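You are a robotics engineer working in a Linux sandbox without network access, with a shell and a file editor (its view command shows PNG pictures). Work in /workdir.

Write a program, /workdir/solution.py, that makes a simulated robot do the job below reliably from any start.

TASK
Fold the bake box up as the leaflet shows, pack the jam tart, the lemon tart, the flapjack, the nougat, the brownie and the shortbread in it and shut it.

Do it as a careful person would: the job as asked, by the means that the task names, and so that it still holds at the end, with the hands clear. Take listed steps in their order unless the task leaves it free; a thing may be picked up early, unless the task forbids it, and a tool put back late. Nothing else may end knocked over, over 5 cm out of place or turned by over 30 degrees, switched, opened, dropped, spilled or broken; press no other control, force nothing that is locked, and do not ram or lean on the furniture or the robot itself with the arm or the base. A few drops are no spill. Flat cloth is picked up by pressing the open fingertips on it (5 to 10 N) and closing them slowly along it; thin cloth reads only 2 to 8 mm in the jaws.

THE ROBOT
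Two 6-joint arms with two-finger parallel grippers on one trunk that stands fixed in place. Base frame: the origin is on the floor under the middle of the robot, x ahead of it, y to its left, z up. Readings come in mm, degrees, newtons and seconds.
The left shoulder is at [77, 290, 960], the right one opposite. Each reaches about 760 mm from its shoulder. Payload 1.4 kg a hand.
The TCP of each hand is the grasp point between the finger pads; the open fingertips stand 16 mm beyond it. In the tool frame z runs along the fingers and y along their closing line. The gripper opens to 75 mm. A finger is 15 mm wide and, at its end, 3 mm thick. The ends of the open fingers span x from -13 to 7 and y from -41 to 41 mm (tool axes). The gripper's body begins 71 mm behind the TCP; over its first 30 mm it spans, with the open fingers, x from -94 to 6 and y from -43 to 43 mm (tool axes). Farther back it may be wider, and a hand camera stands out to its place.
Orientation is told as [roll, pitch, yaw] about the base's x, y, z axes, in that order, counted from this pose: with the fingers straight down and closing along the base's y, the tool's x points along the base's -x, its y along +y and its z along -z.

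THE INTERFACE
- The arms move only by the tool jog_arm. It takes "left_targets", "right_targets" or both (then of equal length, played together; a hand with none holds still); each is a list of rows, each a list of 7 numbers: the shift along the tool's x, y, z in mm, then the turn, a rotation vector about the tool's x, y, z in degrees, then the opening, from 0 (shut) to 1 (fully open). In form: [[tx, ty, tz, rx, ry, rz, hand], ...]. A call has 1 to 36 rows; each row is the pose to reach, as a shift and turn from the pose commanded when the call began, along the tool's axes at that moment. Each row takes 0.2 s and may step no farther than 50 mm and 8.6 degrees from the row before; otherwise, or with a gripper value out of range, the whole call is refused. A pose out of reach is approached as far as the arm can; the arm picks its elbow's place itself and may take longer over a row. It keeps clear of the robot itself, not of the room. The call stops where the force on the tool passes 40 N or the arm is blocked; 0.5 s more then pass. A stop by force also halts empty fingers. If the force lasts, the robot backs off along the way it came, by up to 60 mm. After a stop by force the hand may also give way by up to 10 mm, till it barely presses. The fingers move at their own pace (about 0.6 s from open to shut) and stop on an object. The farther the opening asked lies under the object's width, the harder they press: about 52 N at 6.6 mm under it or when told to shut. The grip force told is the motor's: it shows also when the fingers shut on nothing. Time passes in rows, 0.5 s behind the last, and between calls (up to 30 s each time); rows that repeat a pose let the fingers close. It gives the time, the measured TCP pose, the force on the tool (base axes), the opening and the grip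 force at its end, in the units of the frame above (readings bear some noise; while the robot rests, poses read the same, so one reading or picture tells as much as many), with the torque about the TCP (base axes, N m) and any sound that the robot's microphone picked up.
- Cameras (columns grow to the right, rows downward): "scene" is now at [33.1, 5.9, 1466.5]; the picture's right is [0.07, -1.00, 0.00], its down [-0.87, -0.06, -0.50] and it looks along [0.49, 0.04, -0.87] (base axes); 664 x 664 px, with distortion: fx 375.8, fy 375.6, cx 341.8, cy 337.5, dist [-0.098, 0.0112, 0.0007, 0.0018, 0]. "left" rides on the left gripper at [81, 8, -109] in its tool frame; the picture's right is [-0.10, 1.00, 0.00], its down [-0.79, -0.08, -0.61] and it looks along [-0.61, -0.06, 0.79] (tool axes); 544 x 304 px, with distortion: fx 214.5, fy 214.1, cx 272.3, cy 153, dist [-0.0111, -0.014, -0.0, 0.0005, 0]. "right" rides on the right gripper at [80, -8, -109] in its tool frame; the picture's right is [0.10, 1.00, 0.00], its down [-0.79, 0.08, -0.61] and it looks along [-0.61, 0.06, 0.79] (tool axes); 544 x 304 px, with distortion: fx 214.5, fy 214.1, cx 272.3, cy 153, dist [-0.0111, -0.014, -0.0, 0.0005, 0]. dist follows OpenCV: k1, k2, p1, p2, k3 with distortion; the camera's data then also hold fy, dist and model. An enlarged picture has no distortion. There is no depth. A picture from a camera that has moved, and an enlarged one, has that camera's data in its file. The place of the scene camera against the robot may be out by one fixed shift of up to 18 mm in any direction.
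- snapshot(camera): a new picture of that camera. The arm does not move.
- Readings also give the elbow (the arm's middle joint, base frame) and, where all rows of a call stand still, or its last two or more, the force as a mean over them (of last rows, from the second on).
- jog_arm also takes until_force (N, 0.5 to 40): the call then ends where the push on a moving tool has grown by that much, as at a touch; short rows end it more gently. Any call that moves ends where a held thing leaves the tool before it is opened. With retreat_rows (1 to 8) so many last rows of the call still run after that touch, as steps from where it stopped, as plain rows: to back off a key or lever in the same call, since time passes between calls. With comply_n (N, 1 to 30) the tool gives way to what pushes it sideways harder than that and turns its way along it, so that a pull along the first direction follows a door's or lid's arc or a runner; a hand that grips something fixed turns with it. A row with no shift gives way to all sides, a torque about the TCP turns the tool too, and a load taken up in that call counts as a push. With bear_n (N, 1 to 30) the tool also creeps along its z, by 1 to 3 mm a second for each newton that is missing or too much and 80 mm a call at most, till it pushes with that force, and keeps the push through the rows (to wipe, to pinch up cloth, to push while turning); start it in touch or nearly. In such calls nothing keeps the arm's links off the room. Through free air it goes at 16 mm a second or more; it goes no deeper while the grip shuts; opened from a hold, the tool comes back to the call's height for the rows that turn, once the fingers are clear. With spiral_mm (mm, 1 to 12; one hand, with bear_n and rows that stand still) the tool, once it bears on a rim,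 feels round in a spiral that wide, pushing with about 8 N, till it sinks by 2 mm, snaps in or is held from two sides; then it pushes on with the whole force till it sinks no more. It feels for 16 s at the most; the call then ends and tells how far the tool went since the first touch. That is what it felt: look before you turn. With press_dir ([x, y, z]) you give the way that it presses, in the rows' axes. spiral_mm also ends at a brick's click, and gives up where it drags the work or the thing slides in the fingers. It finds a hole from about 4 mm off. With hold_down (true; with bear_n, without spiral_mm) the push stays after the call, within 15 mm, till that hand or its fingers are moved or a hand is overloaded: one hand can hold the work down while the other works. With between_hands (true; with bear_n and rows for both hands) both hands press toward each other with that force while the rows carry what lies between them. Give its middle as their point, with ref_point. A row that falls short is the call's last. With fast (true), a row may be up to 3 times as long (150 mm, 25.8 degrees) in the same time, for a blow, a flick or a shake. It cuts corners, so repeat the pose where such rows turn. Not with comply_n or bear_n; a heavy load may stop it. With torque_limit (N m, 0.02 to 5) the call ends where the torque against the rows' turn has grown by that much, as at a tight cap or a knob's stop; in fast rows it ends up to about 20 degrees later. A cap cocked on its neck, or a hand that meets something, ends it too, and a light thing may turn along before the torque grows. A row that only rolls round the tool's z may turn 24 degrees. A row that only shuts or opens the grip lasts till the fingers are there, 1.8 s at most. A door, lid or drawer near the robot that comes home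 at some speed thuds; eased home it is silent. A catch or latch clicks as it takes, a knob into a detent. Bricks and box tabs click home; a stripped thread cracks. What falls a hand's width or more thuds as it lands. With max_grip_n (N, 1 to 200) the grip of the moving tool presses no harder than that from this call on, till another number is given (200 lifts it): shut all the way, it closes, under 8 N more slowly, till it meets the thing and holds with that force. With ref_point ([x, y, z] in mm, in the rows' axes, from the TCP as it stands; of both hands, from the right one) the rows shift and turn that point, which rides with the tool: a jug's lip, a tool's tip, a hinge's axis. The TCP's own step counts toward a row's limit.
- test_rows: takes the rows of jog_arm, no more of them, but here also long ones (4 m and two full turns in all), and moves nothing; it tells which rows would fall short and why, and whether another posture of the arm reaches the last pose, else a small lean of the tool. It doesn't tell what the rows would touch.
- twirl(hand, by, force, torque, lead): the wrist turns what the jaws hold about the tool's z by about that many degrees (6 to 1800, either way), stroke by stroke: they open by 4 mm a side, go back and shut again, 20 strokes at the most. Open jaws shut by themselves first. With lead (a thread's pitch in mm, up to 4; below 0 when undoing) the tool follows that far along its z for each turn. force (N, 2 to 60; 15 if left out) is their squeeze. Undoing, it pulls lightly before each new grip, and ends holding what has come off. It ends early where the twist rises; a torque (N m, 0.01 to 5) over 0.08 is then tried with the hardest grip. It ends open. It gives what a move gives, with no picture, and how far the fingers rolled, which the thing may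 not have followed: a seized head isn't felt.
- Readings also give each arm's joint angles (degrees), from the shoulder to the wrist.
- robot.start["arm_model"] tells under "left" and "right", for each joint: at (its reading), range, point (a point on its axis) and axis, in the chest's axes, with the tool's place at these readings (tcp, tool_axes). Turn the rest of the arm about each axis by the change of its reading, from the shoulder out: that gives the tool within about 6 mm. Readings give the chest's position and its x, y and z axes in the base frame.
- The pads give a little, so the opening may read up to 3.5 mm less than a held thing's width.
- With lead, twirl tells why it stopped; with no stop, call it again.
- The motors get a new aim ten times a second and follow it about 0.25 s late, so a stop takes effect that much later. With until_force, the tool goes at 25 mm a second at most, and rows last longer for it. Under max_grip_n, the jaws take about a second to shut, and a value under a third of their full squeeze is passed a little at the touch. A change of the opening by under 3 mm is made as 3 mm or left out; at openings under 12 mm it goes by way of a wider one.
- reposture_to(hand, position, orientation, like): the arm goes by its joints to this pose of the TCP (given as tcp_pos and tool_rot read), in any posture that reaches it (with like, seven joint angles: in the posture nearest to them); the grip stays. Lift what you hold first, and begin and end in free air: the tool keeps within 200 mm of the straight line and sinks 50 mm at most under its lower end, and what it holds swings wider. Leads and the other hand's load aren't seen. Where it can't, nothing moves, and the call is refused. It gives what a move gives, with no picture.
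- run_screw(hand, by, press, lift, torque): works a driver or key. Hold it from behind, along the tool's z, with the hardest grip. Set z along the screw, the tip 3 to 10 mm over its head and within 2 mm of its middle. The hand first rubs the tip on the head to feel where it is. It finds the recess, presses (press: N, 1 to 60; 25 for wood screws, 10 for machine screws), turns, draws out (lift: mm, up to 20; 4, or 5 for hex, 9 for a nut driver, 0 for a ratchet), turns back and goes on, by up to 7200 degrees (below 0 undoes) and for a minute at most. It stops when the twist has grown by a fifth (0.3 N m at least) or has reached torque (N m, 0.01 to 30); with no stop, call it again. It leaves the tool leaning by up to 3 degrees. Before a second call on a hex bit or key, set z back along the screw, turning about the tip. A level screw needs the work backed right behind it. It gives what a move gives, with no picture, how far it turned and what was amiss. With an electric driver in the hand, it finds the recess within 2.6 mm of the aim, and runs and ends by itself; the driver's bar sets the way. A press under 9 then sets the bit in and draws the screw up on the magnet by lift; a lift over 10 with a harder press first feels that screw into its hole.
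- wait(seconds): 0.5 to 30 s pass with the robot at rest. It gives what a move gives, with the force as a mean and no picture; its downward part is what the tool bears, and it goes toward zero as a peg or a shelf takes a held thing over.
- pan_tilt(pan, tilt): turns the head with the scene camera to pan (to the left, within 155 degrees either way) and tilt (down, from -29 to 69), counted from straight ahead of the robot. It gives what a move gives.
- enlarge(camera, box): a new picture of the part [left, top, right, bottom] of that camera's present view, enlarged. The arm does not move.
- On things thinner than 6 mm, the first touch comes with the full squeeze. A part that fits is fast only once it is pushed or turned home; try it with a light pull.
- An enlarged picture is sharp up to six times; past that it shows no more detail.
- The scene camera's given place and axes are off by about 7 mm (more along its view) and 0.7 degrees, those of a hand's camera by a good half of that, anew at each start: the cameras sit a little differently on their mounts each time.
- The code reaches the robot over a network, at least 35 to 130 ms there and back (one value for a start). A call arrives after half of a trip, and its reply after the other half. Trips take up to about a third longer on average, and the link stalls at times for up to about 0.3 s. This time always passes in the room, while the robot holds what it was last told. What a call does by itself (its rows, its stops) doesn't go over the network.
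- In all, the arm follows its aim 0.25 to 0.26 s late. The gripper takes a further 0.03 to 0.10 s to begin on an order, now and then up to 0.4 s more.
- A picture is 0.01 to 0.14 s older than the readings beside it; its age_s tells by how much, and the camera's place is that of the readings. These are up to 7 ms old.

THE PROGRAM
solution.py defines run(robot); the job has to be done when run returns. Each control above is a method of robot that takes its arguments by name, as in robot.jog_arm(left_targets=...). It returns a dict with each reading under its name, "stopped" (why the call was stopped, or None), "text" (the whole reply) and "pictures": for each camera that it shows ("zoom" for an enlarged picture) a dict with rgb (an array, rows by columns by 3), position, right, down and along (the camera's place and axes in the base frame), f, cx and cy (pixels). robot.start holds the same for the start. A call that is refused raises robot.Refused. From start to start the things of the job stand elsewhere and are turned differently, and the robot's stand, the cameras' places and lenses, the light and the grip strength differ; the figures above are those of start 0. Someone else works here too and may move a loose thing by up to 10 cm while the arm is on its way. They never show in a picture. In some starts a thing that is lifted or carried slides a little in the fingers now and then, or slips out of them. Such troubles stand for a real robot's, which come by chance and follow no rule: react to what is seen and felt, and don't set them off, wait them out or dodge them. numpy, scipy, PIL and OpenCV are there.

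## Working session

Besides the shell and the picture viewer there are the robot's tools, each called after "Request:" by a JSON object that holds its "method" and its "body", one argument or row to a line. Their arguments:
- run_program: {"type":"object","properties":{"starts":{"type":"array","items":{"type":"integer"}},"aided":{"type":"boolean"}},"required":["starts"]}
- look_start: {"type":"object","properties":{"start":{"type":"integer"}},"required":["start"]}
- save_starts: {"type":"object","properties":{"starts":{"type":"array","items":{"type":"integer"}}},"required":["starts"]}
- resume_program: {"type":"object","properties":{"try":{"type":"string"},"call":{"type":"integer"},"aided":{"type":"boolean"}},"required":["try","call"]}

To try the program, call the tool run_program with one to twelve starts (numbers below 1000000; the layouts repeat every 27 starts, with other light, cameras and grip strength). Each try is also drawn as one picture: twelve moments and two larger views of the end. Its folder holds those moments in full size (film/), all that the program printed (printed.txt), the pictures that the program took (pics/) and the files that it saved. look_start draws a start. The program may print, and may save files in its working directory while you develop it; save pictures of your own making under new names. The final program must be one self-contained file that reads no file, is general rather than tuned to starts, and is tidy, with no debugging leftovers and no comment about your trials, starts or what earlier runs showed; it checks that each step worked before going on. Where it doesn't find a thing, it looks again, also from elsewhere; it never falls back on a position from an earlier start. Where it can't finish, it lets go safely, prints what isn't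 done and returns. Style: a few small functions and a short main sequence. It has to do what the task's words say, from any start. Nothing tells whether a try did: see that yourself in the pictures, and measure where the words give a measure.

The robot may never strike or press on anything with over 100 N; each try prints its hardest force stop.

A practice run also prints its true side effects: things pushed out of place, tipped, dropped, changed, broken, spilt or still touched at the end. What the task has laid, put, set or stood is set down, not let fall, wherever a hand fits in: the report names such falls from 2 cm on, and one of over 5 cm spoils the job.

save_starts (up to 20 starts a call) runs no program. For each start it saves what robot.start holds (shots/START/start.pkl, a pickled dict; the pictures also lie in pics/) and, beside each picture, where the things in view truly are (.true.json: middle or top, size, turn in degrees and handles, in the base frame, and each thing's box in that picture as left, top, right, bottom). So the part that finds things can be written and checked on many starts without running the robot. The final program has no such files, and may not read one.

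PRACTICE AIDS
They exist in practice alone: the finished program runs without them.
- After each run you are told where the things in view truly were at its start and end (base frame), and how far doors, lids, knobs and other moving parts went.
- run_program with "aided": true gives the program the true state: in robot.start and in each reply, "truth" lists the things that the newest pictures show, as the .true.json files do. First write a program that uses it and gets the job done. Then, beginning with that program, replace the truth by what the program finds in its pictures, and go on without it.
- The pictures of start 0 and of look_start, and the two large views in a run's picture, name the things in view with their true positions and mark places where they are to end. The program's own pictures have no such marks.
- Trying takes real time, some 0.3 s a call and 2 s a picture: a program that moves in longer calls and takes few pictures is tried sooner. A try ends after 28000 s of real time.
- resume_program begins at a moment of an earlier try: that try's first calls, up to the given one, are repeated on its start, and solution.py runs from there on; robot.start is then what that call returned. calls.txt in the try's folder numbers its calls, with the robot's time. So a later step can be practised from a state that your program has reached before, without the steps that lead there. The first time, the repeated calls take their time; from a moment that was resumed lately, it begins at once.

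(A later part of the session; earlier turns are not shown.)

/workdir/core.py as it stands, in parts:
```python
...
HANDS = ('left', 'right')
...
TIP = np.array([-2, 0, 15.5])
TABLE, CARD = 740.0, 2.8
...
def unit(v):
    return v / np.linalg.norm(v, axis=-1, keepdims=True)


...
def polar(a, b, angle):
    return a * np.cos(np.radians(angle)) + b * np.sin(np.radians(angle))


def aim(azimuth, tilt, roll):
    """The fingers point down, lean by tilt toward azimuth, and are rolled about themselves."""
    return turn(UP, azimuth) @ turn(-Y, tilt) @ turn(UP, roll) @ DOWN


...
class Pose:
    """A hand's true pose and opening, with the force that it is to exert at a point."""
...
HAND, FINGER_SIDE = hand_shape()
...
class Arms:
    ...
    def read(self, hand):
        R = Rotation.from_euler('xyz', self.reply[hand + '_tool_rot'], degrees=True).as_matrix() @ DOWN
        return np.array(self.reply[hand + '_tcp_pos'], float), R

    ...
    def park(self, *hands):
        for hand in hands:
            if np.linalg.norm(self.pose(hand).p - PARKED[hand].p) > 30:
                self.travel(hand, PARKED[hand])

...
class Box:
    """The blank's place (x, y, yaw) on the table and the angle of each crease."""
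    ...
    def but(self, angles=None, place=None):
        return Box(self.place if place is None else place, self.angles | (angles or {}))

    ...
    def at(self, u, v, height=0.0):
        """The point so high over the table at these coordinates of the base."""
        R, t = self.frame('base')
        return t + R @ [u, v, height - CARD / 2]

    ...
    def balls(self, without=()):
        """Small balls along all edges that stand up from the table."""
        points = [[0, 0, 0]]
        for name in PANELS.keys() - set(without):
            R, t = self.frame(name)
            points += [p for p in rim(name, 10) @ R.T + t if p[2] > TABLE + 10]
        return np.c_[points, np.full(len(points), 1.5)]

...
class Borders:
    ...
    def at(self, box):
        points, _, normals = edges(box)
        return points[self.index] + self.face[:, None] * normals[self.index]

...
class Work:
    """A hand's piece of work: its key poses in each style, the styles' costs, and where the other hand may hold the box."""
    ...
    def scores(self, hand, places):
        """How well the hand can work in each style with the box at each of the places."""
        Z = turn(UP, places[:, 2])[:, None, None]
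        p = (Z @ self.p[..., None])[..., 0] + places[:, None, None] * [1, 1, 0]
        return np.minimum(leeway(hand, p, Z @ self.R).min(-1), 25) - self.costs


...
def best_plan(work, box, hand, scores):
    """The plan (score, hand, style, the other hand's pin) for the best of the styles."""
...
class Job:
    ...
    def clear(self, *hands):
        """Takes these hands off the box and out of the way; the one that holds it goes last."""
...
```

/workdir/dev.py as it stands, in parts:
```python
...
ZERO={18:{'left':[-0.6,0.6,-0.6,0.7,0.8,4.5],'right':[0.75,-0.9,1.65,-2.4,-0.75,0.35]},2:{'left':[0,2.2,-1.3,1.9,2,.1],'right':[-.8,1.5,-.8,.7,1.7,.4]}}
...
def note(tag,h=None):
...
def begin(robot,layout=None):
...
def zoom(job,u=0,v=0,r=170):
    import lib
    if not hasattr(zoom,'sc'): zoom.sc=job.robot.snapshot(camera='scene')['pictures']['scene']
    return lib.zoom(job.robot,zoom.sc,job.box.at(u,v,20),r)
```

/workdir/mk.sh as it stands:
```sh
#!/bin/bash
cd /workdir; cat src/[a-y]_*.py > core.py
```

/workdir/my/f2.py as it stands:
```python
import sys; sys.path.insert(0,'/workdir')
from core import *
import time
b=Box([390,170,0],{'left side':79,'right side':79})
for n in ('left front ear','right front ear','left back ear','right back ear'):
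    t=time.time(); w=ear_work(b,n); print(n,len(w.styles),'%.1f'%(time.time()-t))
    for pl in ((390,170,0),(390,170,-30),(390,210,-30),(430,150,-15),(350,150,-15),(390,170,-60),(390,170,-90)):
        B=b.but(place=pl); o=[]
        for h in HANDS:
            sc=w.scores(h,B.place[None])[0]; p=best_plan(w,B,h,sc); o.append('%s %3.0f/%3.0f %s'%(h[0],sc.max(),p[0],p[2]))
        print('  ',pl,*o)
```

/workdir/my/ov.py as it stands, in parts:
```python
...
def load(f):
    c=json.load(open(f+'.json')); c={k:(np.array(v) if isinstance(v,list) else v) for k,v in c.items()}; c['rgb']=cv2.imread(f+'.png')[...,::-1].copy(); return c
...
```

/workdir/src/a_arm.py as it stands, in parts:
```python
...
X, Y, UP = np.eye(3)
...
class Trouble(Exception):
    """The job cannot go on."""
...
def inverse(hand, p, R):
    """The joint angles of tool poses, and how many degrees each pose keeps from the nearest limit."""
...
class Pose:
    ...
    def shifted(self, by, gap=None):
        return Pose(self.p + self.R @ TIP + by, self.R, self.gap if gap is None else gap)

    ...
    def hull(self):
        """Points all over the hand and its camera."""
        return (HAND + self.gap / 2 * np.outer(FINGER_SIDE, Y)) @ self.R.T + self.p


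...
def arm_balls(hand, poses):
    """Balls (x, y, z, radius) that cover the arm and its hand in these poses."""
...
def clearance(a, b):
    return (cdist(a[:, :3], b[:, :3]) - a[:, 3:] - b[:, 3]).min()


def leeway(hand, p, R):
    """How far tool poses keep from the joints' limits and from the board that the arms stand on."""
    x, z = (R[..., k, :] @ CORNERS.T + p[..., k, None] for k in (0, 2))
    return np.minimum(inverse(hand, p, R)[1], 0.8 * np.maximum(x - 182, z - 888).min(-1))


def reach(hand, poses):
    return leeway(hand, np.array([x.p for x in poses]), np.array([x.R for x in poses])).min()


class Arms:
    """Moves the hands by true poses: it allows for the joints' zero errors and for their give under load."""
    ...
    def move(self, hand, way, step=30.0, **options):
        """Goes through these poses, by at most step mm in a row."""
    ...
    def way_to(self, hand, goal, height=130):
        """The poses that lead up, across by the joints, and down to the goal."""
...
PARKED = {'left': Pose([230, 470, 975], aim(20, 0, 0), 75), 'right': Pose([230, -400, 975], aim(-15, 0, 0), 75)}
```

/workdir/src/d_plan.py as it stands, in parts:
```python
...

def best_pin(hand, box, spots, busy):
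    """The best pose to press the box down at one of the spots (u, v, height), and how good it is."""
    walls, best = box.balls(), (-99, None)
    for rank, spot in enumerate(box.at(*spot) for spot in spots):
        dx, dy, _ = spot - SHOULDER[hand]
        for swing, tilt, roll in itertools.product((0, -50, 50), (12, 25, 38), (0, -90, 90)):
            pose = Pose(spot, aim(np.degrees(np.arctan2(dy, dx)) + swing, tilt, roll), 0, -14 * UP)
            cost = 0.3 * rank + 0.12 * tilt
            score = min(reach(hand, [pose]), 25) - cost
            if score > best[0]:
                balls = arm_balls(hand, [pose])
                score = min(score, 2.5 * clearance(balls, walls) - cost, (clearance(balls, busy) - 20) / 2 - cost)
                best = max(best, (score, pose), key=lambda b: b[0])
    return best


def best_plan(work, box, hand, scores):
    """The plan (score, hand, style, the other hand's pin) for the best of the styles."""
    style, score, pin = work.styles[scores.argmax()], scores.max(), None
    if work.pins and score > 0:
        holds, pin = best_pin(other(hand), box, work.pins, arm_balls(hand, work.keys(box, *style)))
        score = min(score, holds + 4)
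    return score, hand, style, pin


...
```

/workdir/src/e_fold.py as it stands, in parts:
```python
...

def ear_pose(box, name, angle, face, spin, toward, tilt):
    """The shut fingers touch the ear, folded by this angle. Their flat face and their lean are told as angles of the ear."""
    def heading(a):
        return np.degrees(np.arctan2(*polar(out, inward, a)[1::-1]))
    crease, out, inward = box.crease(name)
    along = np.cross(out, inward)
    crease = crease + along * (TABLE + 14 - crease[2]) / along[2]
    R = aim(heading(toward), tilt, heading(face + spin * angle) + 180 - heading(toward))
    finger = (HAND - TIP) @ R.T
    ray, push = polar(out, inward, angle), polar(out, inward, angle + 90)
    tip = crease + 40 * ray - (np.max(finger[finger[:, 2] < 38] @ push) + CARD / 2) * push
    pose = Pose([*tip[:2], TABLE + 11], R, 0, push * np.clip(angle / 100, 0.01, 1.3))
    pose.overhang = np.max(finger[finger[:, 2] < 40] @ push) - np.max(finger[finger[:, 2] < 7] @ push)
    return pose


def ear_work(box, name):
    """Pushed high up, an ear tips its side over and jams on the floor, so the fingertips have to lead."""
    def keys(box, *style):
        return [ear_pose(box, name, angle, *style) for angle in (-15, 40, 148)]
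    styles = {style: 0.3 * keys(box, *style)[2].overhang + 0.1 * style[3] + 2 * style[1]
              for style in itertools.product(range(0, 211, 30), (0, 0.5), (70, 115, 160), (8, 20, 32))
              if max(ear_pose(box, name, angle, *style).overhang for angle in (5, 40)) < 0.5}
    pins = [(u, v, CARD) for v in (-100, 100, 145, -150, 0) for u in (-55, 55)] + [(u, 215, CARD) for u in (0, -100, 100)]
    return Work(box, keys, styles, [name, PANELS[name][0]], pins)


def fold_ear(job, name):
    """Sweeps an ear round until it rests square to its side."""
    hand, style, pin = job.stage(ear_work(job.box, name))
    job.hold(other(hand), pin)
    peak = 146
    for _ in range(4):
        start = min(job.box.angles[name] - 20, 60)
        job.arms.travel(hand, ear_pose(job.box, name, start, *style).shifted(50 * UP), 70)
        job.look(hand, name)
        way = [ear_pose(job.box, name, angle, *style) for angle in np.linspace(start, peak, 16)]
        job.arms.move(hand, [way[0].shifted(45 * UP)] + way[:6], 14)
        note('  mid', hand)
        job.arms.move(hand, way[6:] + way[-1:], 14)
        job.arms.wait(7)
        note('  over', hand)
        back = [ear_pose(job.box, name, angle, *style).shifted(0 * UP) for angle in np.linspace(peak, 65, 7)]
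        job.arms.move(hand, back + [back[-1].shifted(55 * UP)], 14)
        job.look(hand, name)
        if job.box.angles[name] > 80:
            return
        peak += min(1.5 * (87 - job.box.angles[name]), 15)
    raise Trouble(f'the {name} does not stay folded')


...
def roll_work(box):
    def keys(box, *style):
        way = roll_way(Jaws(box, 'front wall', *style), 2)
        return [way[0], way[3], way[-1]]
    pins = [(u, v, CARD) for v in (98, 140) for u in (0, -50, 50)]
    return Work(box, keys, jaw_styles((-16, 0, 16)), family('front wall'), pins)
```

```bash
cd /workdir; python - <<'E'
s=open('src/e_fold.py').read()
a=s.index('def ear_pose'); b=s.index('def fold_ear')
s=s[:a]+'''def ear_pose(box, name, angle, face, spin, toward, tilt):
    """The rear one of two fingers astride an ear touches it at this angle. The fingers' straight edge, which turns along
    by the share spin, and their lean are told as angles of the ear."""
    def heading(a):
        return np.degrees(np.arctan2(*polar(out, inward, a)[1::-1]))
    crease, out, inward = box.crease(name)
    along = np.cross(out, inward)
    crease = crease + along * (TABLE + 14 - crease[2]) / along[2]
    edge = face + spin * np.clip(angle, 0, 70)
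    R = aim(heading(toward), tilt, heading(edge) + 180 - heading(toward))
    rear = np.sign(R[:, 1] @ polar(out, inward, edge + (90 if face > 45 else -90)))
    finger = (HAND[FINGER_SIDE == rear] - TIP) @ R.T
    ray, push = polar(out, inward, angle), polar(out, inward, angle + 90)
    low, high = (np.max(finger[finger[:, 2] < height] @ push) for height in (8, 40))
    tip = crease + 42 * ray - (high + CARD / 2) * push
    pose = Pose([*tip[:2], TABLE + 10 + 28 * max(0, rear * R[2, 1])], R, 28, push * np.clip(angle / 100, 0, 1.3), TIP + 14 * rear * Y)
    pose.overhang = high - low
    return pose


def ear_work(box, name):
    """Pushed high up, an ear tips its side over and jams on the floor, so the fingertip has to lead."""
    def keys(box, *style):
        return [ear_pose(box, name, angle, *style) for angle in (-15, 70, 148)]
    turns = [(180, 0), (180, 0.6), (150, 0), (120, 0), (90, 0.5), (0, 1), (20, 1)]
    leans = [(0, 0)] + list(itertools.product(range(0, 360, 45), (12, 25)))
    styles = {style: 0.2 * keys(box, *style)[2].overhang + 0.15 * style[3] + 2 * style[1]
              for style in (a + b for a in turns for b in leans)
              if max(ear_pose(box, name, angle, *style).overhang for angle in (5, 30, 55)) < 4}
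    pins = [(u, v, CARD) for v in (-100, 100, 145, -150, 0) for u in (-55, 55)] + [(u, 215, CARD) for u in (0, -100, 100)]
    return Work(box, keys, styles, [name], pins)


'''+s[b:]
open('src/e_fold.py','w').write(s)
E
./mk.sh; sed -i 's/for pl in .*/for pl in ((390,170,0),(450,170,0),(390,170,-30),(430,150,-15),(430,150,-40),(390,170,-60),(390,170,-90)):/' my/f2.py; time python my/f2.py
```

```text
left front ear 28 0.1
   (390, 170, 0) l  23/ -9 (180, 0, 135, 12) r   5/  5 (0, 1, 135, 12)
   (450, 170, 0) l  23/-11 (180, 0, 135, 12) r  -1/ -1 (0, 1, 135, 12)
   (390, 170, -30) l -36/-36 (180, 0, 90, 12) r -22/-22 (20, 1, 135, 12)
   (430, 150, -15) l  17/  0 (180, 0, 90, 12) r  12/ 12 (0, 1, 135, 12)
   (430, 150, -40) l -18/-18 (180, 0, 90, 12) r  -2/ -2 (20, 1, 135, 12)
   (390, 170, -60) l -39/-39 (20, 1, 90, 12) r -46/-46 (180, 0, 90, 12)
   (390, 170, -90) l -22/-22 (120, 0, 90, 12) r -94/-94 (180, 0, 135, 12)
right front ear 28 0.1
   (390, 170, 0) l -13/-13 (0, 1, 135, 12) r -16/-16 (180, 0, 135, 12)
   (450, 170, 0) l -55/-55 (0, 1, 135, 12) r -68/-68 (180, 0, 135, 12)
   (390, 170, -30) l  13/-10 (180, 0, 135, 12) r   4/  4 (120, 0, 135, 25)
   (430, 150, -15) l -33/-33 (0, 1, 135, 12) r  -6/ -6 (150, 0, 135, 25)
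   (430, 150, -40) l   7/-12 (180, 0, 135, 12) r   2/  2 (0, 1, 135, 25)
   (390, 170, -60) l  13/-12 (180, 0, 135, 25) r  12/ 12 (0, 1, 135, 12)
   (390, 170, -90) l -17/-17 (90, 0.5, 90, 12) r  -3/ -3 (180, 0.6, 90, 12)
left back ear 28 0.1
   (390, 170, 0) l  20/ 20 (180, 0, 135, 12) r -66/-66 (0, 1, 90, 12)
   (450, 170, 0) l  22/ 22 (180, 0.6, 135, 12) r -65/-65 (0, 1, 90, 25)
   (390, 170, -30) l  23/ 23 (180, 0, 135, 12) r -140/-140 (0, 1, 90, 12)
   (430, 150, -15) l  23/ 23 (180, 0, 135, 12) r -93/-93 (0, 1, 90, 25)
   (430, 150, -40) l  23/ 23 (180, 0, 135, 12) r -161/-161 (0, 1, 90, 12)
   (390, 170, -60) l  23/ 23 (180, 0, 135, 12) r -198/-198 (0, 1, 90, 12)
   (390, 170, -90) l  22/ 12 (180, 0, 90, 12) r -225/-225 (0, 1, 90, 12)
right back ear 28 0.1
   (390, 170, 0) l  23/ 23 (180, 0, 135, 12) r -211/-211 (0, 1, 90, 12)
   (450, 170, 0) l  -3/ -3 (180, 0, 135, 12) r -252/-252 (0, 1, 90, 12)
   (390, 170, -30) l  -4/ -4 (0, 1, 135, 12) r -162/-162 (0, 1, 90, 12)
   (430, 150, -15) l -14/-14 (0, 1, 135, 12) r -205/-205 (0, 1, 90, 12)
   (430, 150, -40) l -43/-43 (0, 1, 135, 12) r -158/-158 (0, 1, 90, 12)
   (390, 170, -60) l -15/-15 (20, 1, 90, 12) r -84/-84 (0, 1, 90, 25)
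   (390, 170, -90) l -24/-24 (20, 1, 135, 12) r -23/-23 (90, 0.5, 90, 25)
real	0m3.484s
user	0m3.169s
sys	0m0.478s
```

```bash
cd /workdir; python - <<'E'
s=open('src/e_fold.py').read()
s=s.replace('''    low, high = (np.max(finger[finger[:, 2] < height] @ push) for height in (8, 40))
    tip = crease + 42 * ray - (high + CARD / 2) * push
''','''    push = unit(push * [1, 1, 0])
    low, high = (np.max(finger[finger[:, 2] < height] @ push) for height in (8, 40))
    tip = crease + 42 * ray - (high + CARD / 2) * push
''').replace("for angle in (5, 30, 55)) < 4}","for angle in (5, 30, 55)) < 2}").replace("range(0, 360, 45), (12, 25)","range(0, 360, 30), (12, 24, 36)")
open('src/e_fold.py','w').write(s)
E
./mk.sh; cat > my/f3.py <<'E'
import sys; sys.path.insert(0,'/workdir')
from core import *
b=Box([390,170,0],{'left side':79,'right side':79})
places=np.array(list(itertools.product(range(310,520,40),range(70,300,40),range(-105,46,15))),float)
for n in ('left front ear','right front ear','left back ear','right back ear'):
    w=ear_work(b,n); print(n,len(w.styles))
    S={h:w.scores(h,places) for h in HANDS}
    for yaw in range(-105,46,15):
        o=[]
        for h in HANDS:
            idx=np.nonzero(places[:,2]==yaw)[0]; idx=idx[np.argsort(-S[h][idx].max(1))]; n15=(S[h][idx].max(1)>12).sum()
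            r=[(best_plan(w,b.but(place=places[i]),h,S[h][i]),places[i]) for i in idx[:min(max(n15,1),8)]]
            p,pl=max(r,key=lambda x:x[0][0]); o.append('%s n%2d ok%d %3.0f %s %-20s'%(h[0],n15,sum(x[0][0]>10 for x in r),p[0],pl[:2].astype(int),p[2]))
        print('  %4d'%yaw,*o)
E
time python my/f3.py
```

```text
left front ear 104
  -105 l n20 ok5  19 [430  70] (0, 1, 0, 0)         r n 0 ok0 -13 [390  70] (180, 0, 0, 0)      
   -90 l n18 ok0  10 [470 150] (0, 1, 0, 0)         r n 1 ok0  -1 [470  70] (150, 0, 180, 24)   
   -75 l n 8 ok0   4 [510 150] (0, 1, 0, 0)         r n 3 ok2  18 [510  70] (120, 0, 180, 24)   
   -60 l n 3 ok0   4 [470 270] (0, 1, 0, 0)         r n 4 ok4  17 [510 110] (120, 0, 180, 12)   
   -45 l n 9 ok0   3 [470 110] (180, 0.6, 0, 0)     r n 4 ok4  17 [510  70] (0, 1, 180, 12)     
   -30 l n12 ok0   6 [470 150] (180, 0, 0, 0)       r n 8 ok8  19 [470  70] (0, 1, 0, 0)        
   -15 l n18 ok0   5 [430 270] (180, 0, 0, 0)       r n11 ok8  19 [390  70] (0, 1, 0, 0)        
     0 l n24 ok0  -5 [390 110] (180, 0, 0, 0)       r n 1 ok1  12 [390 230] (0, 1, 180, 12)     
    15 l n30 ok0  -6 [350 110] (180, 0, 0, 0)       r n 6 ok6  19 [510  70] (180, 0.6, 180, 24) 
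    30 l n36 ok0  -9 [350 110] (180, 0, 0, 0)       r n22 ok8  24 [470  70] (180, 0, 0, 0)      
    45 l n32 ok0  -9 [310 110] (180, 0, 0, 0)       r n31 ok6  24 [390 110] (180, 0, 0, 0)      
right front ear 104
  -105 l n12 ok3  19 [510  70] (120, 0, 180, 12)    r n 0 ok0   8 [470 150] (180, 0.6, 150, 12) 
   -90 l n18 ok0   7 [470  70] (120, 0, 180, 12)    r n 0 ok0   6 [510  70] (0, 1, 0, 0)        
   -75 l n24 ok0  -9 [430 190] (120, 0, 180, 12)    r n 6 ok6  19 [470  70] (0, 1, 0, 0)        
   -60 l n29 ok0  -5 [470 190] (150, 0, 0, 0)       r n13 ok8  19 [390 150] (0, 1, 0, 0)        
   -45 l n29 ok0 -10 [350 190] (150, 0, 0, 0)       r n12 ok8  19 [350  70] (0, 1, 0, 0)        
   -30 l n26 ok0  -6 [390 230] (180, 0, 0, 0)       r n20 ok8  21 [470  70] (120, 0, 180, 12)   
   -15 l n21 ok0  -5 [350 150] (180, 0, 0, 0)       r n29 ok8  21 [310  70] (120, 0, 180, 12)   
     0 l n16 ok0   1 [350 230] (180, 0, 0, 0)       r n18 ok8  21 [390  70] (150, 0, 0, 0)      
    15 l n13 ok0   2 [350 230] (180, 0, 0, 0)       r n 6 ok6  24 [310  70] (150, 0, 0, 0)      
    30 l n12 ok0   6 [350 190] (180, 0, 0, 0)       r n 1 ok1  17 [310  70] (0, 1, 180, 12)     
    45 l n13 ok4  12 [350 190] (180, 0, 0, 0)       r n 0 ok0  -5 [310  70] (0, 1, 0, 0)        
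left back ear 104
  -105 l n22 ok8  22 [310  70] (180, 0, 0, 0)       r n 0 ok0 -32 [310  70] (0, 1, 0, 0)        
   -90 l n29 ok6  22 [310  70] (180, 0, 0, 0)       r n 0 ok0 -36 [310  70] (0, 1, 0, 0)        
   -75 l n36 ok1  10 [310 150] (180, 0, 0, 0)       r n 0 ok0 -34 [310  70] (0, 1, 0, 0)        
   -60 l n36 ok0   9 [350 110] (180, 0, 0, 0)       r n 0 ok0 -37 [310  70] (0, 1, 0, 0)        
   -45 l n36 ok2  22 [350  70] (180, 0, 0, 0)       r n 0 ok0 -33 [310  70] (20, 1, 0, 0)       
   -30 l n36 ok8  24 [350  70] (180, 0, 0, 0)       r n 0 ok0 -38 [350  70] (180, 0.6, 60, 36)  
   -15 l n30 ok8  24 [390 190] (180, 0, 0, 0)       r n 0 ok0   1 [390  70] (180, 0.6, 60, 36)  
     0 l n24 ok8  24 [430 270] (180, 0, 0, 0)       r n 4 ok4  17 [430  70] (180, 0.6, 60, 24)  
    15 l n12 ok8  23 [430 230] (180, 0.6, 0, 0)     r n 5 ok5  17 [470  70] (180, 0, 60, 24)    
    30 l n 7 ok7  19 [430  70] (0, 1, 0, 0)         r n 5 ok5  18 [510  70] (180, 0, 90, 24)    
    45 l n10 ok6  19 [470 110] (0, 1, 0, 0)         r n 6 ok6  21 [510  70] (180, 0, 120, 12)   
right back ear 104
  -105 l n15 ok0 -10 [310 150] (180, 0, 0, 0)       r n26 ok8  21 [310  70] (180, 0, 0, 0)      
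   -90 l n12 ok0  -7 [350 230] (180, 0, 0, 0)       r n19 ok8  21 [310  70] (180, 0, 0, 0)      
   -75 l n12 ok0  -6 [350 150] (180, 0, 0, 0)       r n11 ok8  21 [310  70] (180, 0, 60, 12)    
   -60 l n14 ok0   2 [350 190] (180, 0, 0, 0)       r n 3 ok3  17 [310  70] (180, 0, 60, 24)    
   -45 l n17 ok0   2 [350 110] (180, 0, 0, 0)       r n 0 ok0  -7 [310  70] (180, 0.6, 60, 36)  
   -30 l n19 ok2  22 [350  70] (180, 0, 0, 0)       r n 0 ok0 -38 [310  70] (20, 1, 0, 0)       
   -15 l n24 ok8  24 [350 270] (180, 0, 0, 0)       r n 0 ok0 -33 [310  70] (20, 1, 0, 0)       
     0 l n30 ok8  24 [430 270] (180, 0, 0, 0)       r n 0 ok0 -31 [310  70] (0, 1, 0, 0)        
    15 l n35 ok8  24 [350 270] (180, 0, 0, 0)       r n 0 ok0 -36 [310  70] (0, 1, 0, 0)        
    30 l n36 ok8  24 [310 190] (150, 0, 0, 0)       r n 0 ok0 -35 [310  70] (0, 1, 0, 0)        
    45 l n36 ok7  24 [350 270] (150, 0, 0, 0)       r n 0 ok0 -27 [310  70] (0, 1, 0, 0)        
real	1m9.959s
user	1m8.411s
sys	0m0.393s
```

Request:
{"method": "resume_program", "body": {
  "try": "025_start18",
  "call": 65,
  "aided": true
}}

```text
start 18: the program crashed; ended at 281 s after 39 calls; force stops 0; side effects: bake box back is still touched; picture: runs/029_start18/film.png
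truly, at the start (base frame, mm): bake box middle [405.0, 189.0, 741.0], turned -89.0 degrees; jam tart middle [385.0, -54.0, 752.0], turned -176.0 degrees; bake box inside top [407.0, 189.0, 743.0], turned -89.0 degrees; lemon tart middle [309.0, -53.0, 752.0], turned 172.0 degrees; flapjack middle [384.0, -129.0, 753.0], turned -177.0 degrees; nougat middle [308.0, -128.0, 754.0], turned 176.0 degrees; brownie middle [383.0, -204.0, 754.0], turned -173.0 degrees; shortbread middle [307.0, -203.0, 752.0], turned 174.0 degrees; baking tray middle [346.0, -129.0, 744.0], turned 179.0 degrees; bake box right front ear middle [304.0, 72.0, 741.0], turned to -0.0 degrees (shut 90.0, open 0.0); bake box front wall middle [305.0, 187.0, 741.0], turned to -0.0 degrees (shut 90.0, open 0.0); bake box right side middle [407.0, 73.0, 741.0], turned to 0.0 degrees (shut 90.0, open 0.0); bake box wall top middle [278.0, 186.0, 741.0], turned to -0.0 degrees (shut 90.0, open 0.0); bake box inner wall middle [251.0, 186.0, 741.0], turned to 0.0 degrees (shut 90.0, open 0.0); bake box right back ear middle [507.0, 75.0, 741.0], turned to 0.0 degrees (shut 90.0, open 0.0); bake box left front ear middle [300.0, 302.0, 741.0], turned to -0.0 degrees (shut 90.0, open 0.0)
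truly, at the end (base frame, mm): bake box middle [413.0, 258.0, 741.0], turned -36.0 degrees; bake box inside top [414.0, 259.0, 743.0], turned -36.0 degrees; bake box right back ear middle [550.0, 282.0, 764.0], turned to -1.2 degrees (shut 90.0, open 0.0); bake box back wall middle [472.0, 339.0, 741.0], turned to -0.0 degrees (shut 90.0, open 0.0); bake box left front ear middle [309.0, 232.0, 771.0], turned to 72.4 degrees (shut 90.0, open 0.0); bake box lid middle [527.0, 416.0, 741.0], turned to 0.0 degrees (shut 90.0, open 0.0); bake box right side middle [491.0, 202.0, 765.0], turned to 79.6 degrees (shut 90.0, open 0.0); bake box right lid wing middle [614.0, 357.0, 742.0], turned to 0.0 degrees (shut 90.0, open 0.0); bake box front wall middle [354.0, 176.0, 742.0], turned to -0.0 degrees (shut 90.0, open 0.0); bake box wall top middle [339.0, 155.0, 742.0], turned to 0.0 degrees (shut 90.0, open 0.0); bake box inner wall middle [323.0, 133.0, 742.0], turned to 0.0 degrees (shut 90.0, open 0.0); bake box left back ear middle [393.0, 395.0, 764.0], turned to 0.1 degrees (shut 90.0, open 0.0); bake box left side middle [335.0, 314.0, 765.0], turned to 77.4 degrees (shut 90.0, open 0.0); bake box right front ear middle [431.0, 118.0, 765.0], turned to -1.2 degrees (shut 90.0, open 0.0); bake box left lid wing middle [444.0, 480.0, 742.0], turned to 0.0 degrees (shut 90.0, open 0.0); bake box lid flap middle [580.0, 489.0, 742.0], turned to 0.0 degrees (shut 90.0, open 0.0)
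truly, parts that move: bake box right front ear turns from 90 (shut) to 0 (open) degrees: -0 at the start, -1.2 to -0 on the way, -1.2 at the end; bake box front wall turns from 90 (shut) to 0 (open) degrees: -0 at the start, -0 to -0 on the way, -0 at the end; bake box right side turns from 90 (shut) to 0 (open) degrees: 0 at the start, 0 to 79.8 on the way, 79.6 at the end; bake box wall top turns from 90 (shut) to 0 (open) degrees: -0 at the start, -0 to -0 on the way, 0 at the end; bake box inner wall turns from 90 (shut) to 0 (open) degrees: 0 at the start, 0 to 0 on the way, 0 at the end; bake box right back ear turns from 90 (shut) to 0 (open) degrees: 0 at the start, -1.3 to 0 on the way, -1.2 at the end; bake box left front ear turns from 90 (shut) to 0 (open) degrees: -0 at the start, -0 to 128.6 on the way, 72.4 at the end; bake box left side turns from 90 (shut) to 0 (open) degrees: 78.8 at the start, 76.1 to 89.6 on the way, 77.4 at the end
168   look LS 79 RS 80 [393 210 -31   0] 
168 left front ear   
168 plan -8 -> 5 [array([430., 230., -20.]), 'left', ('left side', 1, 0)]   
175   look   
182   slid LS 90 [426 226 -21   0] g 2.8 f 8
185   look LS 79  
185 plan 11 -> 5 [array([430., 210., -20.]), 'left', ('left side', 1, 0)]   
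185 plan 11 right (0, 1, 180, 24)   
207   look   
211   mid LFE 27  g 27.6 f 0
222   over LFE 111 [423 230 -23   0] g 27.6 f 1
224   look LFE 65  
227   look   
230   mid LFE 89  g 27.6 f 0
240   over LFE 120 [420 238 -27   0] g 27.6 f 1
243   look LFE 70  
245   look   
248   mid LFE 101 LS 76  g 27.6 f 0
258   over LFE 128 [415 249 -32   0] g 27.6 f 2
261   look LFE 74  
263   look   
266   mid LFE 104  g 27.6 f 0
277   over LFE 115 [413 258 -36   0] g 27.6 f 1
279   look LFE 72  
the left front ear does not stay folded
Traceback (most recent call last):
  File "solution.py", line 13, in run
    job.clear(*HANDS); zoom(job)
    ~~~~~~~~~^^^^^^^^
  File "/workdir/core.py", line 768, in clear
    self.arms.park(*(hand for hand in hands if hand != holder))
    ~~~~~~~~~~~~~~^^^^^^^^^^^^^^^^^^^^^^^^^^^^^^^^^^^^^^^^^^^^^
  File "/workdir/core.py", line 233, in park
    self.travel(hand, PARKED[hand])
    ~~~~~~~~~~~^^^^^^^^^^^^^^^^^^^^
  File "/workdir/core.py", line 228, in travel
    self.move(hand, self.way_to(hand, goal, height), 45)
    ~~~~~~~~~^^^^^^^^^^^^^^^^^^^^^^^^^^^^^^^^^^^^^^^^^^^
  File "/workdir/core.py", line 204, in move
    raise Trouble(f"the {hand} arm was stopped: {self.reply['stopped'] or self.reply['text'][:300]}")
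core.Trouble: the right arm was stopped: time_s: 280.5
left_tcp_pos: [508.2, 309.9, 757.8]
left_tool_rot: [0.3, -11.8, -45.0]
left_force: [0.9, 1.1, 12.1]
left_ft_torque: [0.11, 0.0, 0.01]
left_finger_gap: 0.0
left_finger_force: 0.1
left_joint angles: [-0.4, 50.5, 0.0, 83.0, 37.9, 81.9, -44.7]
left_elbow: [283.9, 301.0, 1128.0]
right_tcp_p
```

```bash
cd /workdir; python - <<'E'
s=open('src/a_arm.py').read()
s=s.replace('''raise Trouble(f"the {hand} arm was stopped: {self.reply['stopped'] or self.reply['text'][:300]}")''','''note('STOP ' + ' '.join(l for l in self.reply['text'].split('\\n') if 'row' in l or 'reach' in l)[:400], hand)
                raise Trouble(f"the {hand} arm was stopped: {self.reply['stopped'] or 'its way is out of reach'}")''')
open('src/a_arm.py','w').write(s)
s=open('src/d_plan.py').read()
a=s.index('def best_pin'); b=s.index('def best_plan')
s=s[:a]+'''def best_pin(hand, box, spots, busy):
    """The best pose to press the box down with both fingertips at one of the spots (u, v), and how good it is."""
    options = [(0.3 * rank + 0.12 * abs(tilt), Pose(box.at(*spot, CARD), aim(box.place[2] + yaw, tilt, 0), 70, -22 * UP))
               for rank, spot in enumerate(spots) for yaw in range(0, 360, 30) for tilt in (0, 15, 30, 42, -20)
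               if abs(spot[0]) + 35 * abs(np.sin(np.radians(yaw))) < 80]
    scores = np.minimum(leeway(hand, np.array([x.p for _, x in options]), np.array([x.R for _, x in options])), 25)
    scores -= [cost for cost, _ in options]
    walls, best = box.balls(), (-99, None)
    for i in np.argsort(-scores):
        cost, pose = options[i]
        if scores[i] <= max(best[0], -5):
            break
        score = min(scores[i], 2.5 * cdist(pose.hull(), walls[:, :3]).min() - 10 - cost)
        if score > best[0]:
            score = min(score, (clearance(arm_balls(hand, [pose]), busy) - 20) / 2 - cost)
            best = max(best, (score, pose), key=lambda b: b[0])
    return best


'''+s[b:]
open('src/d_plan.py','w').write(s)
s=open('src/e_fold.py').read()
s=s.replace("pins = [(u, v, CARD) for v in (-100, 100, 145, -150, 0) for u in (-55, 55)] + [(u, 215, CARD) for u in (0, -100, 100)]",
"pins = [(u, v) for v in (0, 100, -115, 160, 215) for u in (-40, 40)]")
s=s.replace("pins = [(u, v, CARD) for v in (98, 140) for u in (0, -50, 50)]","pins = [(u, v) for v in (100, 60, 160) for u in (0, -40, 40)]")
s=s.replace('''        job.arms.move(hand, [way[0].shifted(45 * UP)] + way[:6], 14)
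        note('  mid', hand)
        job.arms.move(hand, way[6:] + way[-1:], 14)
''','''        job.arms.move(hand, [way[0].shifted(45 * UP)] + way[:4], 14)
        for k in range(4, 16, 2):
            job.arms.move(hand, way[k:k + 2], 14)
            note('  mid %.0f %s' % (np.linspace(start, peak, 16)[k + 1], job.arms.pose(hand).p - way[k + 1].p))
''')
open('src/e_fold.py','w').write(s)
E
./mk.sh; cat > my/t2.py <<'E'
import sys; sys.path.insert(0,'/workdir')
from dev import *
import glob
d=pickle.load(open(sorted(glob.glob('/workdir/runs/029_start18/look*.pkl'))[-1],'rb'))
class Rb: start=d['reply']
A=Arms(Rb); A.zero={k:np.array(ZERO[18][k]) for k in HANDS}
B=arm_balls('left',[A.pose('left')])
for w in A.way_to('right',PARKED['right']): print(w.point,inverse('right',w.p,w.R)[0],round(reach('right',[w])),round(clearance(arm_balls('right',[w]),B)))
E
python my/t2.py; grep -n "snapshot" runs/029_start18/calls.txt | tail -12
```

```text
[327.8 206.8 866.3] [ 66.7  56.4  47.   53.2  -3.4 -56.5] 22 32
[327.8 206.8 870. ] [ 66.7  56.4  46.1  54.1  -3.4 -56.5] 20 31
[373.2 154.7 884.1] [ 60.   51.8  50.6  55.8  -3.2 -53.4] 26 40
[409.3  98.1 897.5] [ 53.2  47.3  55.1  57.6  -2.9 -50.3] 30 77
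[435.7  38.7 910.1] [ 46.5  42.7  59.6  59.3  -2.7 -47.1] 29 132
[452.3 -21.9 921.8] [ 39.7  38.2  64.1  61.   -2.4 -44. ] 27 189
[459.3 -81.9 932.6] [ 33.   33.6  68.6  62.7  -2.2 -40.9] 25 235
[ 457.1 -139.9  942.3] [ 26.2  29.   73.1  64.5  -1.9 -37.8] 24 286
[ 446.3 -194.4  950.8] [ 19.5  24.5  77.6  66.2  -1.7 -34.6] 22 337
[ 428.  -244.1  958.2] [ 12.7  19.9  82.1  67.9  -1.5 -31.5] 20 388
[ 403.3 -288.   964.3] [  6.   15.4  86.6  69.6  -1.2 -28.4] 18 436
[ 373.4 -325.2  969.2] [ -0.8  10.8  91.1  71.4  -1.  -25.3] 17 481
[ 339.6 -355.2  972.7] [ -7.5   6.3  95.6  73.1  -0.7 -22.1] 15 503
[ 303.6 -377.7  974.8] [-14.3   1.7 100.1  74.8  -0.5 -19. ] 13 505
[ 266.6 -392.5  975.6] [-21.   -2.8 104.6  76.6  -0.2 -15.9] 11 507
[ 230. -400.  975.] [-27.8  -7.4 109.1  78.3   0.  -12.8] 10 509
[ 230. -400.  975.] [-27.8  -7.4 109.1  78.3   0.  -12.8] 10 509
[ 230. -400.  975.] [-27.8  -7.4 109.1  78.3   0.  -12.8] 10 509
65:65 168.2 s snapshot
66:66 168.3 s snapshot
68:68 175.3 s snapshot
72:72 184.7 s snapshot
77:77 207.4 s snapshot
82:82 224.6 s snapshot
84:84 227.0 s snapshot
89:89 242.9 s snapshot
91:91 245.0 s snapshot
96:96 261.3 s snapshot
98:98 263.4 s snapshot
103:103 279.5 s snapshot
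```

```bash
cd /workdir; cat > solution.py <<'E'
import sys; sys.path.insert(0,'/workdir')
from dev import *
def run(robot):
    job=begin(robot,18); A=job.arms
    job.box=job.box.but({'left side':79,'right side':79}); job.look(None)
    try: A.park('right')
    except Trouble as e: print(e); A.move('left',[A.pose('left').shifted(40*UP)]); A.park('left'); A.park('right')
    A.park('left')
    for n in ('right front ear','left back ear'):
        try: note(n); fold_ear(job,n)
        except Trouble as e: print(e)
    job.clear(*HANDS); zoom(job)
E
sed -i 's/    for _ in range(4):\n        start/XX/' src/e_fold.py; python - <<'E'
s=open('/workdir/src/e_fold.py').read()
s=s.replace("    for _ in range(4):\n        start","    for _ in range(2):\n        start")
open('/workdir/src/e_fold.py','w').write(s)
E
./mk.sh
```

```text
(no output)
```

Request:
{"method": "resume_program", "body": {
  "try": "029_start18",
  "call": 103,
  "aided": true
}}

```text
start 18: the program ran to its end; ended at 436 s after 65 calls; force stops 1, the hardest at 43 N; side effects: none; picture: runs/030_start18/film.png
truly, at the start (base frame, mm): bake box middle [405.0, 189.0, 741.0], turned -89.0 degrees; jam tart middle [385.0, -54.0, 752.0], turned -176.0 degrees; bake box inside top [407.0, 189.0, 743.0], turned -89.0 degrees; lemon tart middle [309.0, -53.0, 752.0], turned 172.0 degrees; flapjack middle [384.0, -129.0, 753.0], turned -177.0 degrees; nougat middle [308.0, -128.0, 754.0], turned 176.0 degrees; brownie middle [383.0, -204.0, 754.0], turned -173.0 degrees; shortbread middle [307.0, -203.0, 752.0], turned 174.0 degrees; baking tray middle [346.0, -129.0, 744.0], turned 179.0 degrees; bake box right front ear middle [304.0, 72.0, 741.0], turned to -0.0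 degrees (shut 90.0, open 0.0); bake box front wall middle [305.0, 187.0, 741.0], turned to -0.0 degrees (shut 90.0, open 0.0); bake box right side middle [407.0, 73.0, 741.0], turned to 0.0 degrees (shut 90.0, open 0.0); bake box wall top middle [278.0, 186.0, 741.0], turned to -0.0 degrees (shut 90.0, open 0.0); bake box inner wall middle [251.0, 186.0, 741.0], turned to 0.0 degrees (shut 90.0, open 0.0); bake box right back ear middle [507.0, 75.0, 741.0], turned to 0.0 degrees (shut 90.0, open 0.0); bake box left front ear middle [300.0, 302.0, 741.0], turned to -0.0 degrees (shut 90.0, open 0.0)
truly, at the end (base frame, mm): bake box middle [382.0, 206.0, 742.0], turned -4.0 degrees; jam tart middle [385.0, -54.0, 752.0], turned -176.0 degrees; bake box inside top [382.0, 207.0, 743.0], turned -4.0 degrees; lemon tart middle [309.0, -53.0, 752.0], turned 172.0 degrees; flapjack middle [384.0, -129.0, 753.0], turned -177.0 degrees; nougat middle [308.0, -128.0, 754.0], turned 176.0 degrees; brownie middle [383.0, -204.0, 754.0], turned -173.0 degrees; shortbread middle [307.0, -203.0, 752.0], turned 174.0 degrees; bake box left lid wing middle [290.0, 410.0, 742.0], turned to 0.2 degrees (shut 90.0, open 0.0); bake box left back ear middle [316.0, 294.0, 769.0], turned to 66.7 degrees (shut 90.0, open 0.0); bake box lid flap middle [401.0, 491.0, 742.0], turned to 0.1 degrees (shut 90.0, open 0.0); bake box lid middle [395.0, 400.0, 741.0], turned to 0.0 degrees (shut 90.0, open 0.0); bake box back wall middle [389.0, 306.0, 742.0], turned to 0.2 degrees (shut 90.0, open 0.0); bake box left side middle [286.0, 212.0, 765.0], turned to 78.9 degrees (shut 90.0, open 0.0); baking tray middle [346.0, -129.0, 744.0], turned 179.0 degrees; bake box right lid wing middle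 [500.0, 397.0, 742.0], turned to 0.2 degrees (shut 90.0, open 0.0)
truly, parts that move: bake box right front ear turns from 90 (shut) to 0 (open) degrees: -0 at the start, -1.2 to 137.1 on the way, 80.9 at the end; bake box front wall turns from 90 (shut) to 0 (open) degrees: -0 at the start, -0.9 to 0.3 on the way, -0.7 at the end; bake box right side turns from 90 (shut) to 0 (open) degrees: 0 at the start, 0 to 79.8 on the way, 75.1 at the end; bake box wall top turns from 90 (shut) to 0 (open) degrees: -0 at the start, -0.2 to 0.5 on the way, 0.5 at the end; bake box inner wall turns from 90 (shut) to 0 (open) degrees: 0 at the start, 0 to 0.3 on the way, 0.2 at the end; bake box right back ear turns from 90 (shut) to 0 (open) degrees: 0 at the start, -1.3 to 0 on the way, -0.5 at the end; bake box left front ear turns from 90 (shut) to 0 (open) degrees: -0 at the start, -0 to 128.6 on the way, 72.3 at the end; bake box left side turns from 90 (shut) to 0 (open) degrees: 78.8 at the start, 49.6 to 92.3 on the way, 78.9 at the end
280   look LFE 72 RS 80 [413 258 -36   0] 
281 STOP right hand out of reach, approached as far as the arm can: row 2 (row 2: the arm would meet the other arm; short by 26.0 mm and 0.0 degrees) LS 77  g 27.6 f 0
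the right arm was stopped: its way is out of reach
293 right front ear  [411 257 -36   0] 
293 plan 9 -> 21 [array([350., 210., -10.]), 'left', ('right side', -1, 0)]   
300   look   
307   slid RS 68 [391 258 -39   0] g 2.1 f 0
309   look  [393 257 -39   0] 
309 plan 9 -> 21 [array([350., 210., -10.]), 'left', ('left side', 1, 30)]   
315   look   
322   slid LS 92 LBE -5 [333 221 -10   1] g 3.0 f 10
325   look LS 79 LBE 1 [335 219  -9   0] 
325 plan 21 right (120, 0, 180, 12)   
339   look   
343   mid 35 [ 3.1  2.1 -0.3] RFE 25  
344   mid 57 [ 2.4  1.8 -0.8] RFE 50  
345   mid 79 [3.6 3.1 6.1] RFE 80  
346   mid 101 [4.2 4.3 6.7] RFE 108  
347   mid 124 [5.7 3.6 6.8] RFE 133 RS 77  
348   mid 146 [5.7 1.7 7.3] RFE 137 RS 75  
356   over   g 28.5 f 0
359   look RFE 81  
359 left back ear   
370 plan 12 -> 19 [array([350., 210., -10.]), 'left', ('left side', 1, 30)]   
375   look   
383   slid LS 50 LBE -3 [369 211  -5   0] g 1.8 f 0
385   look LS 63 LBE -1 [384 208  -5   0] 
385 plan 21 left (180, 0, 0, 0)   
397   look   
401   mid 34 [-40.2  -8.1  -8.2] LBE 46 LS 92  
402   mid 57 [-49.2  -0.2  -7.7] LBE 51  
403   mid 79 [-55.8   8.   -8.3] LBE 67  
404   mid 101 [-57.7  19.4  -8.1] LBE 75  
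405   mid 124 [-55.8  29.1  -7.7] LBE 88  
406   mid 146 [-49.8  38.4  -7.8] LBE 114 LS 90  
413   over   g 27.6 f 0
416   look LBE 77 LS 78  
418   look LBE 66  
421   mid 92 [-17.5  11.3  20.4] LBE 69 LS 92  
422 STOP stopped in row 2 (left hand): the force on the tool passed its limit at 43 N (the readings are from after the stop); the commanded pose is now the measured one LBE 66  g 27.8 f 0
the left arm was stopped: stopped in row 2 (left hand): the force on the tool passed its limit at 43 N (the readings are from after the stop); the commanded pose is now the measured one
```

```bash
cd /workdir; ls runs/030_start18/film runs/030_start18/pics | grep -v json | tr '\n' ' '; cat mont.py | head -20
```

```text
runs/030_start18/film: 00_168s.png 01_194s.png 02_207s.png 03_240s.png 04_258s.png 05_280s.png 06_300s.png 07_339s.png 08_359s.png 09_400s.png 10_421s.png 11_436s.png  runs/030_start18/pics: 135_right.png 136_scene.png 143_left.png 147_left.png 149_left.png 154_left.png 160_right.png 171_right.png 176_left.png 181_left.png 185_left.png 196_left.png 198_left.png 206_scene.png 207_zoom.png #!/usr/bin/env python3
"""mont.py RUN [patterns...] [-w width] [-c cols]  -> my/v.jpg"""
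import sys, glob, cv2, numpy as np, os
a=sys.argv[1:]; w=500; c=3
if '-w' in a: i=a.index('-w'); w=int(a[i+1]); del a[i:i+2]
if '-c' in a: i=a.index('-c'); c=int(a[i+1]); del a[i:i+2]
runs=sorted(glob.glob('/workdir/runs/*'),key=lambda r:int(os.path.basename(r).split('_')[0]))
fs=[]
for tok in a[0].split(','):
    run=runs[int(tok)] if tok.startswith('-') else [r for r in runs if int(os.path.basename(r).split('_')[0])==int(tok)][0]
    for p in (a[1:] or ['pics/*zoom.png']):
        sl=None
        if '@' in p: p,sl=p.split('@')
        g=sorted(glob.glob(run+'/'+p))
        fs+=eval('g[%s]'%sl) if sl else g
ims=[]
for f in fs:
    im=cv2.imread(f); im=cv2.resize(im,(w,int(im.shape[0]*w/im.shape[1])),interpolation=cv2.INTER_AREA)
    cv2.putText(im,(f.split('/')[3][:3]+' ' if ',' in a[0] else '')+os.path.basename(f)[:-4],(3,14),0,.5,(0,255,0),1); ims.append(im)
rows=[]
```

```bash
cd /workdir; ./mont.py 30 pics/143_left.png pics/176_left.png pics/185_left.png pics/196_left.png pics/198_left.png pics/171_right.png film/09* film/10* pics/207_zoom.png -w 540 -c 3
```

```text
/workdir/runs/030_start18 9
```

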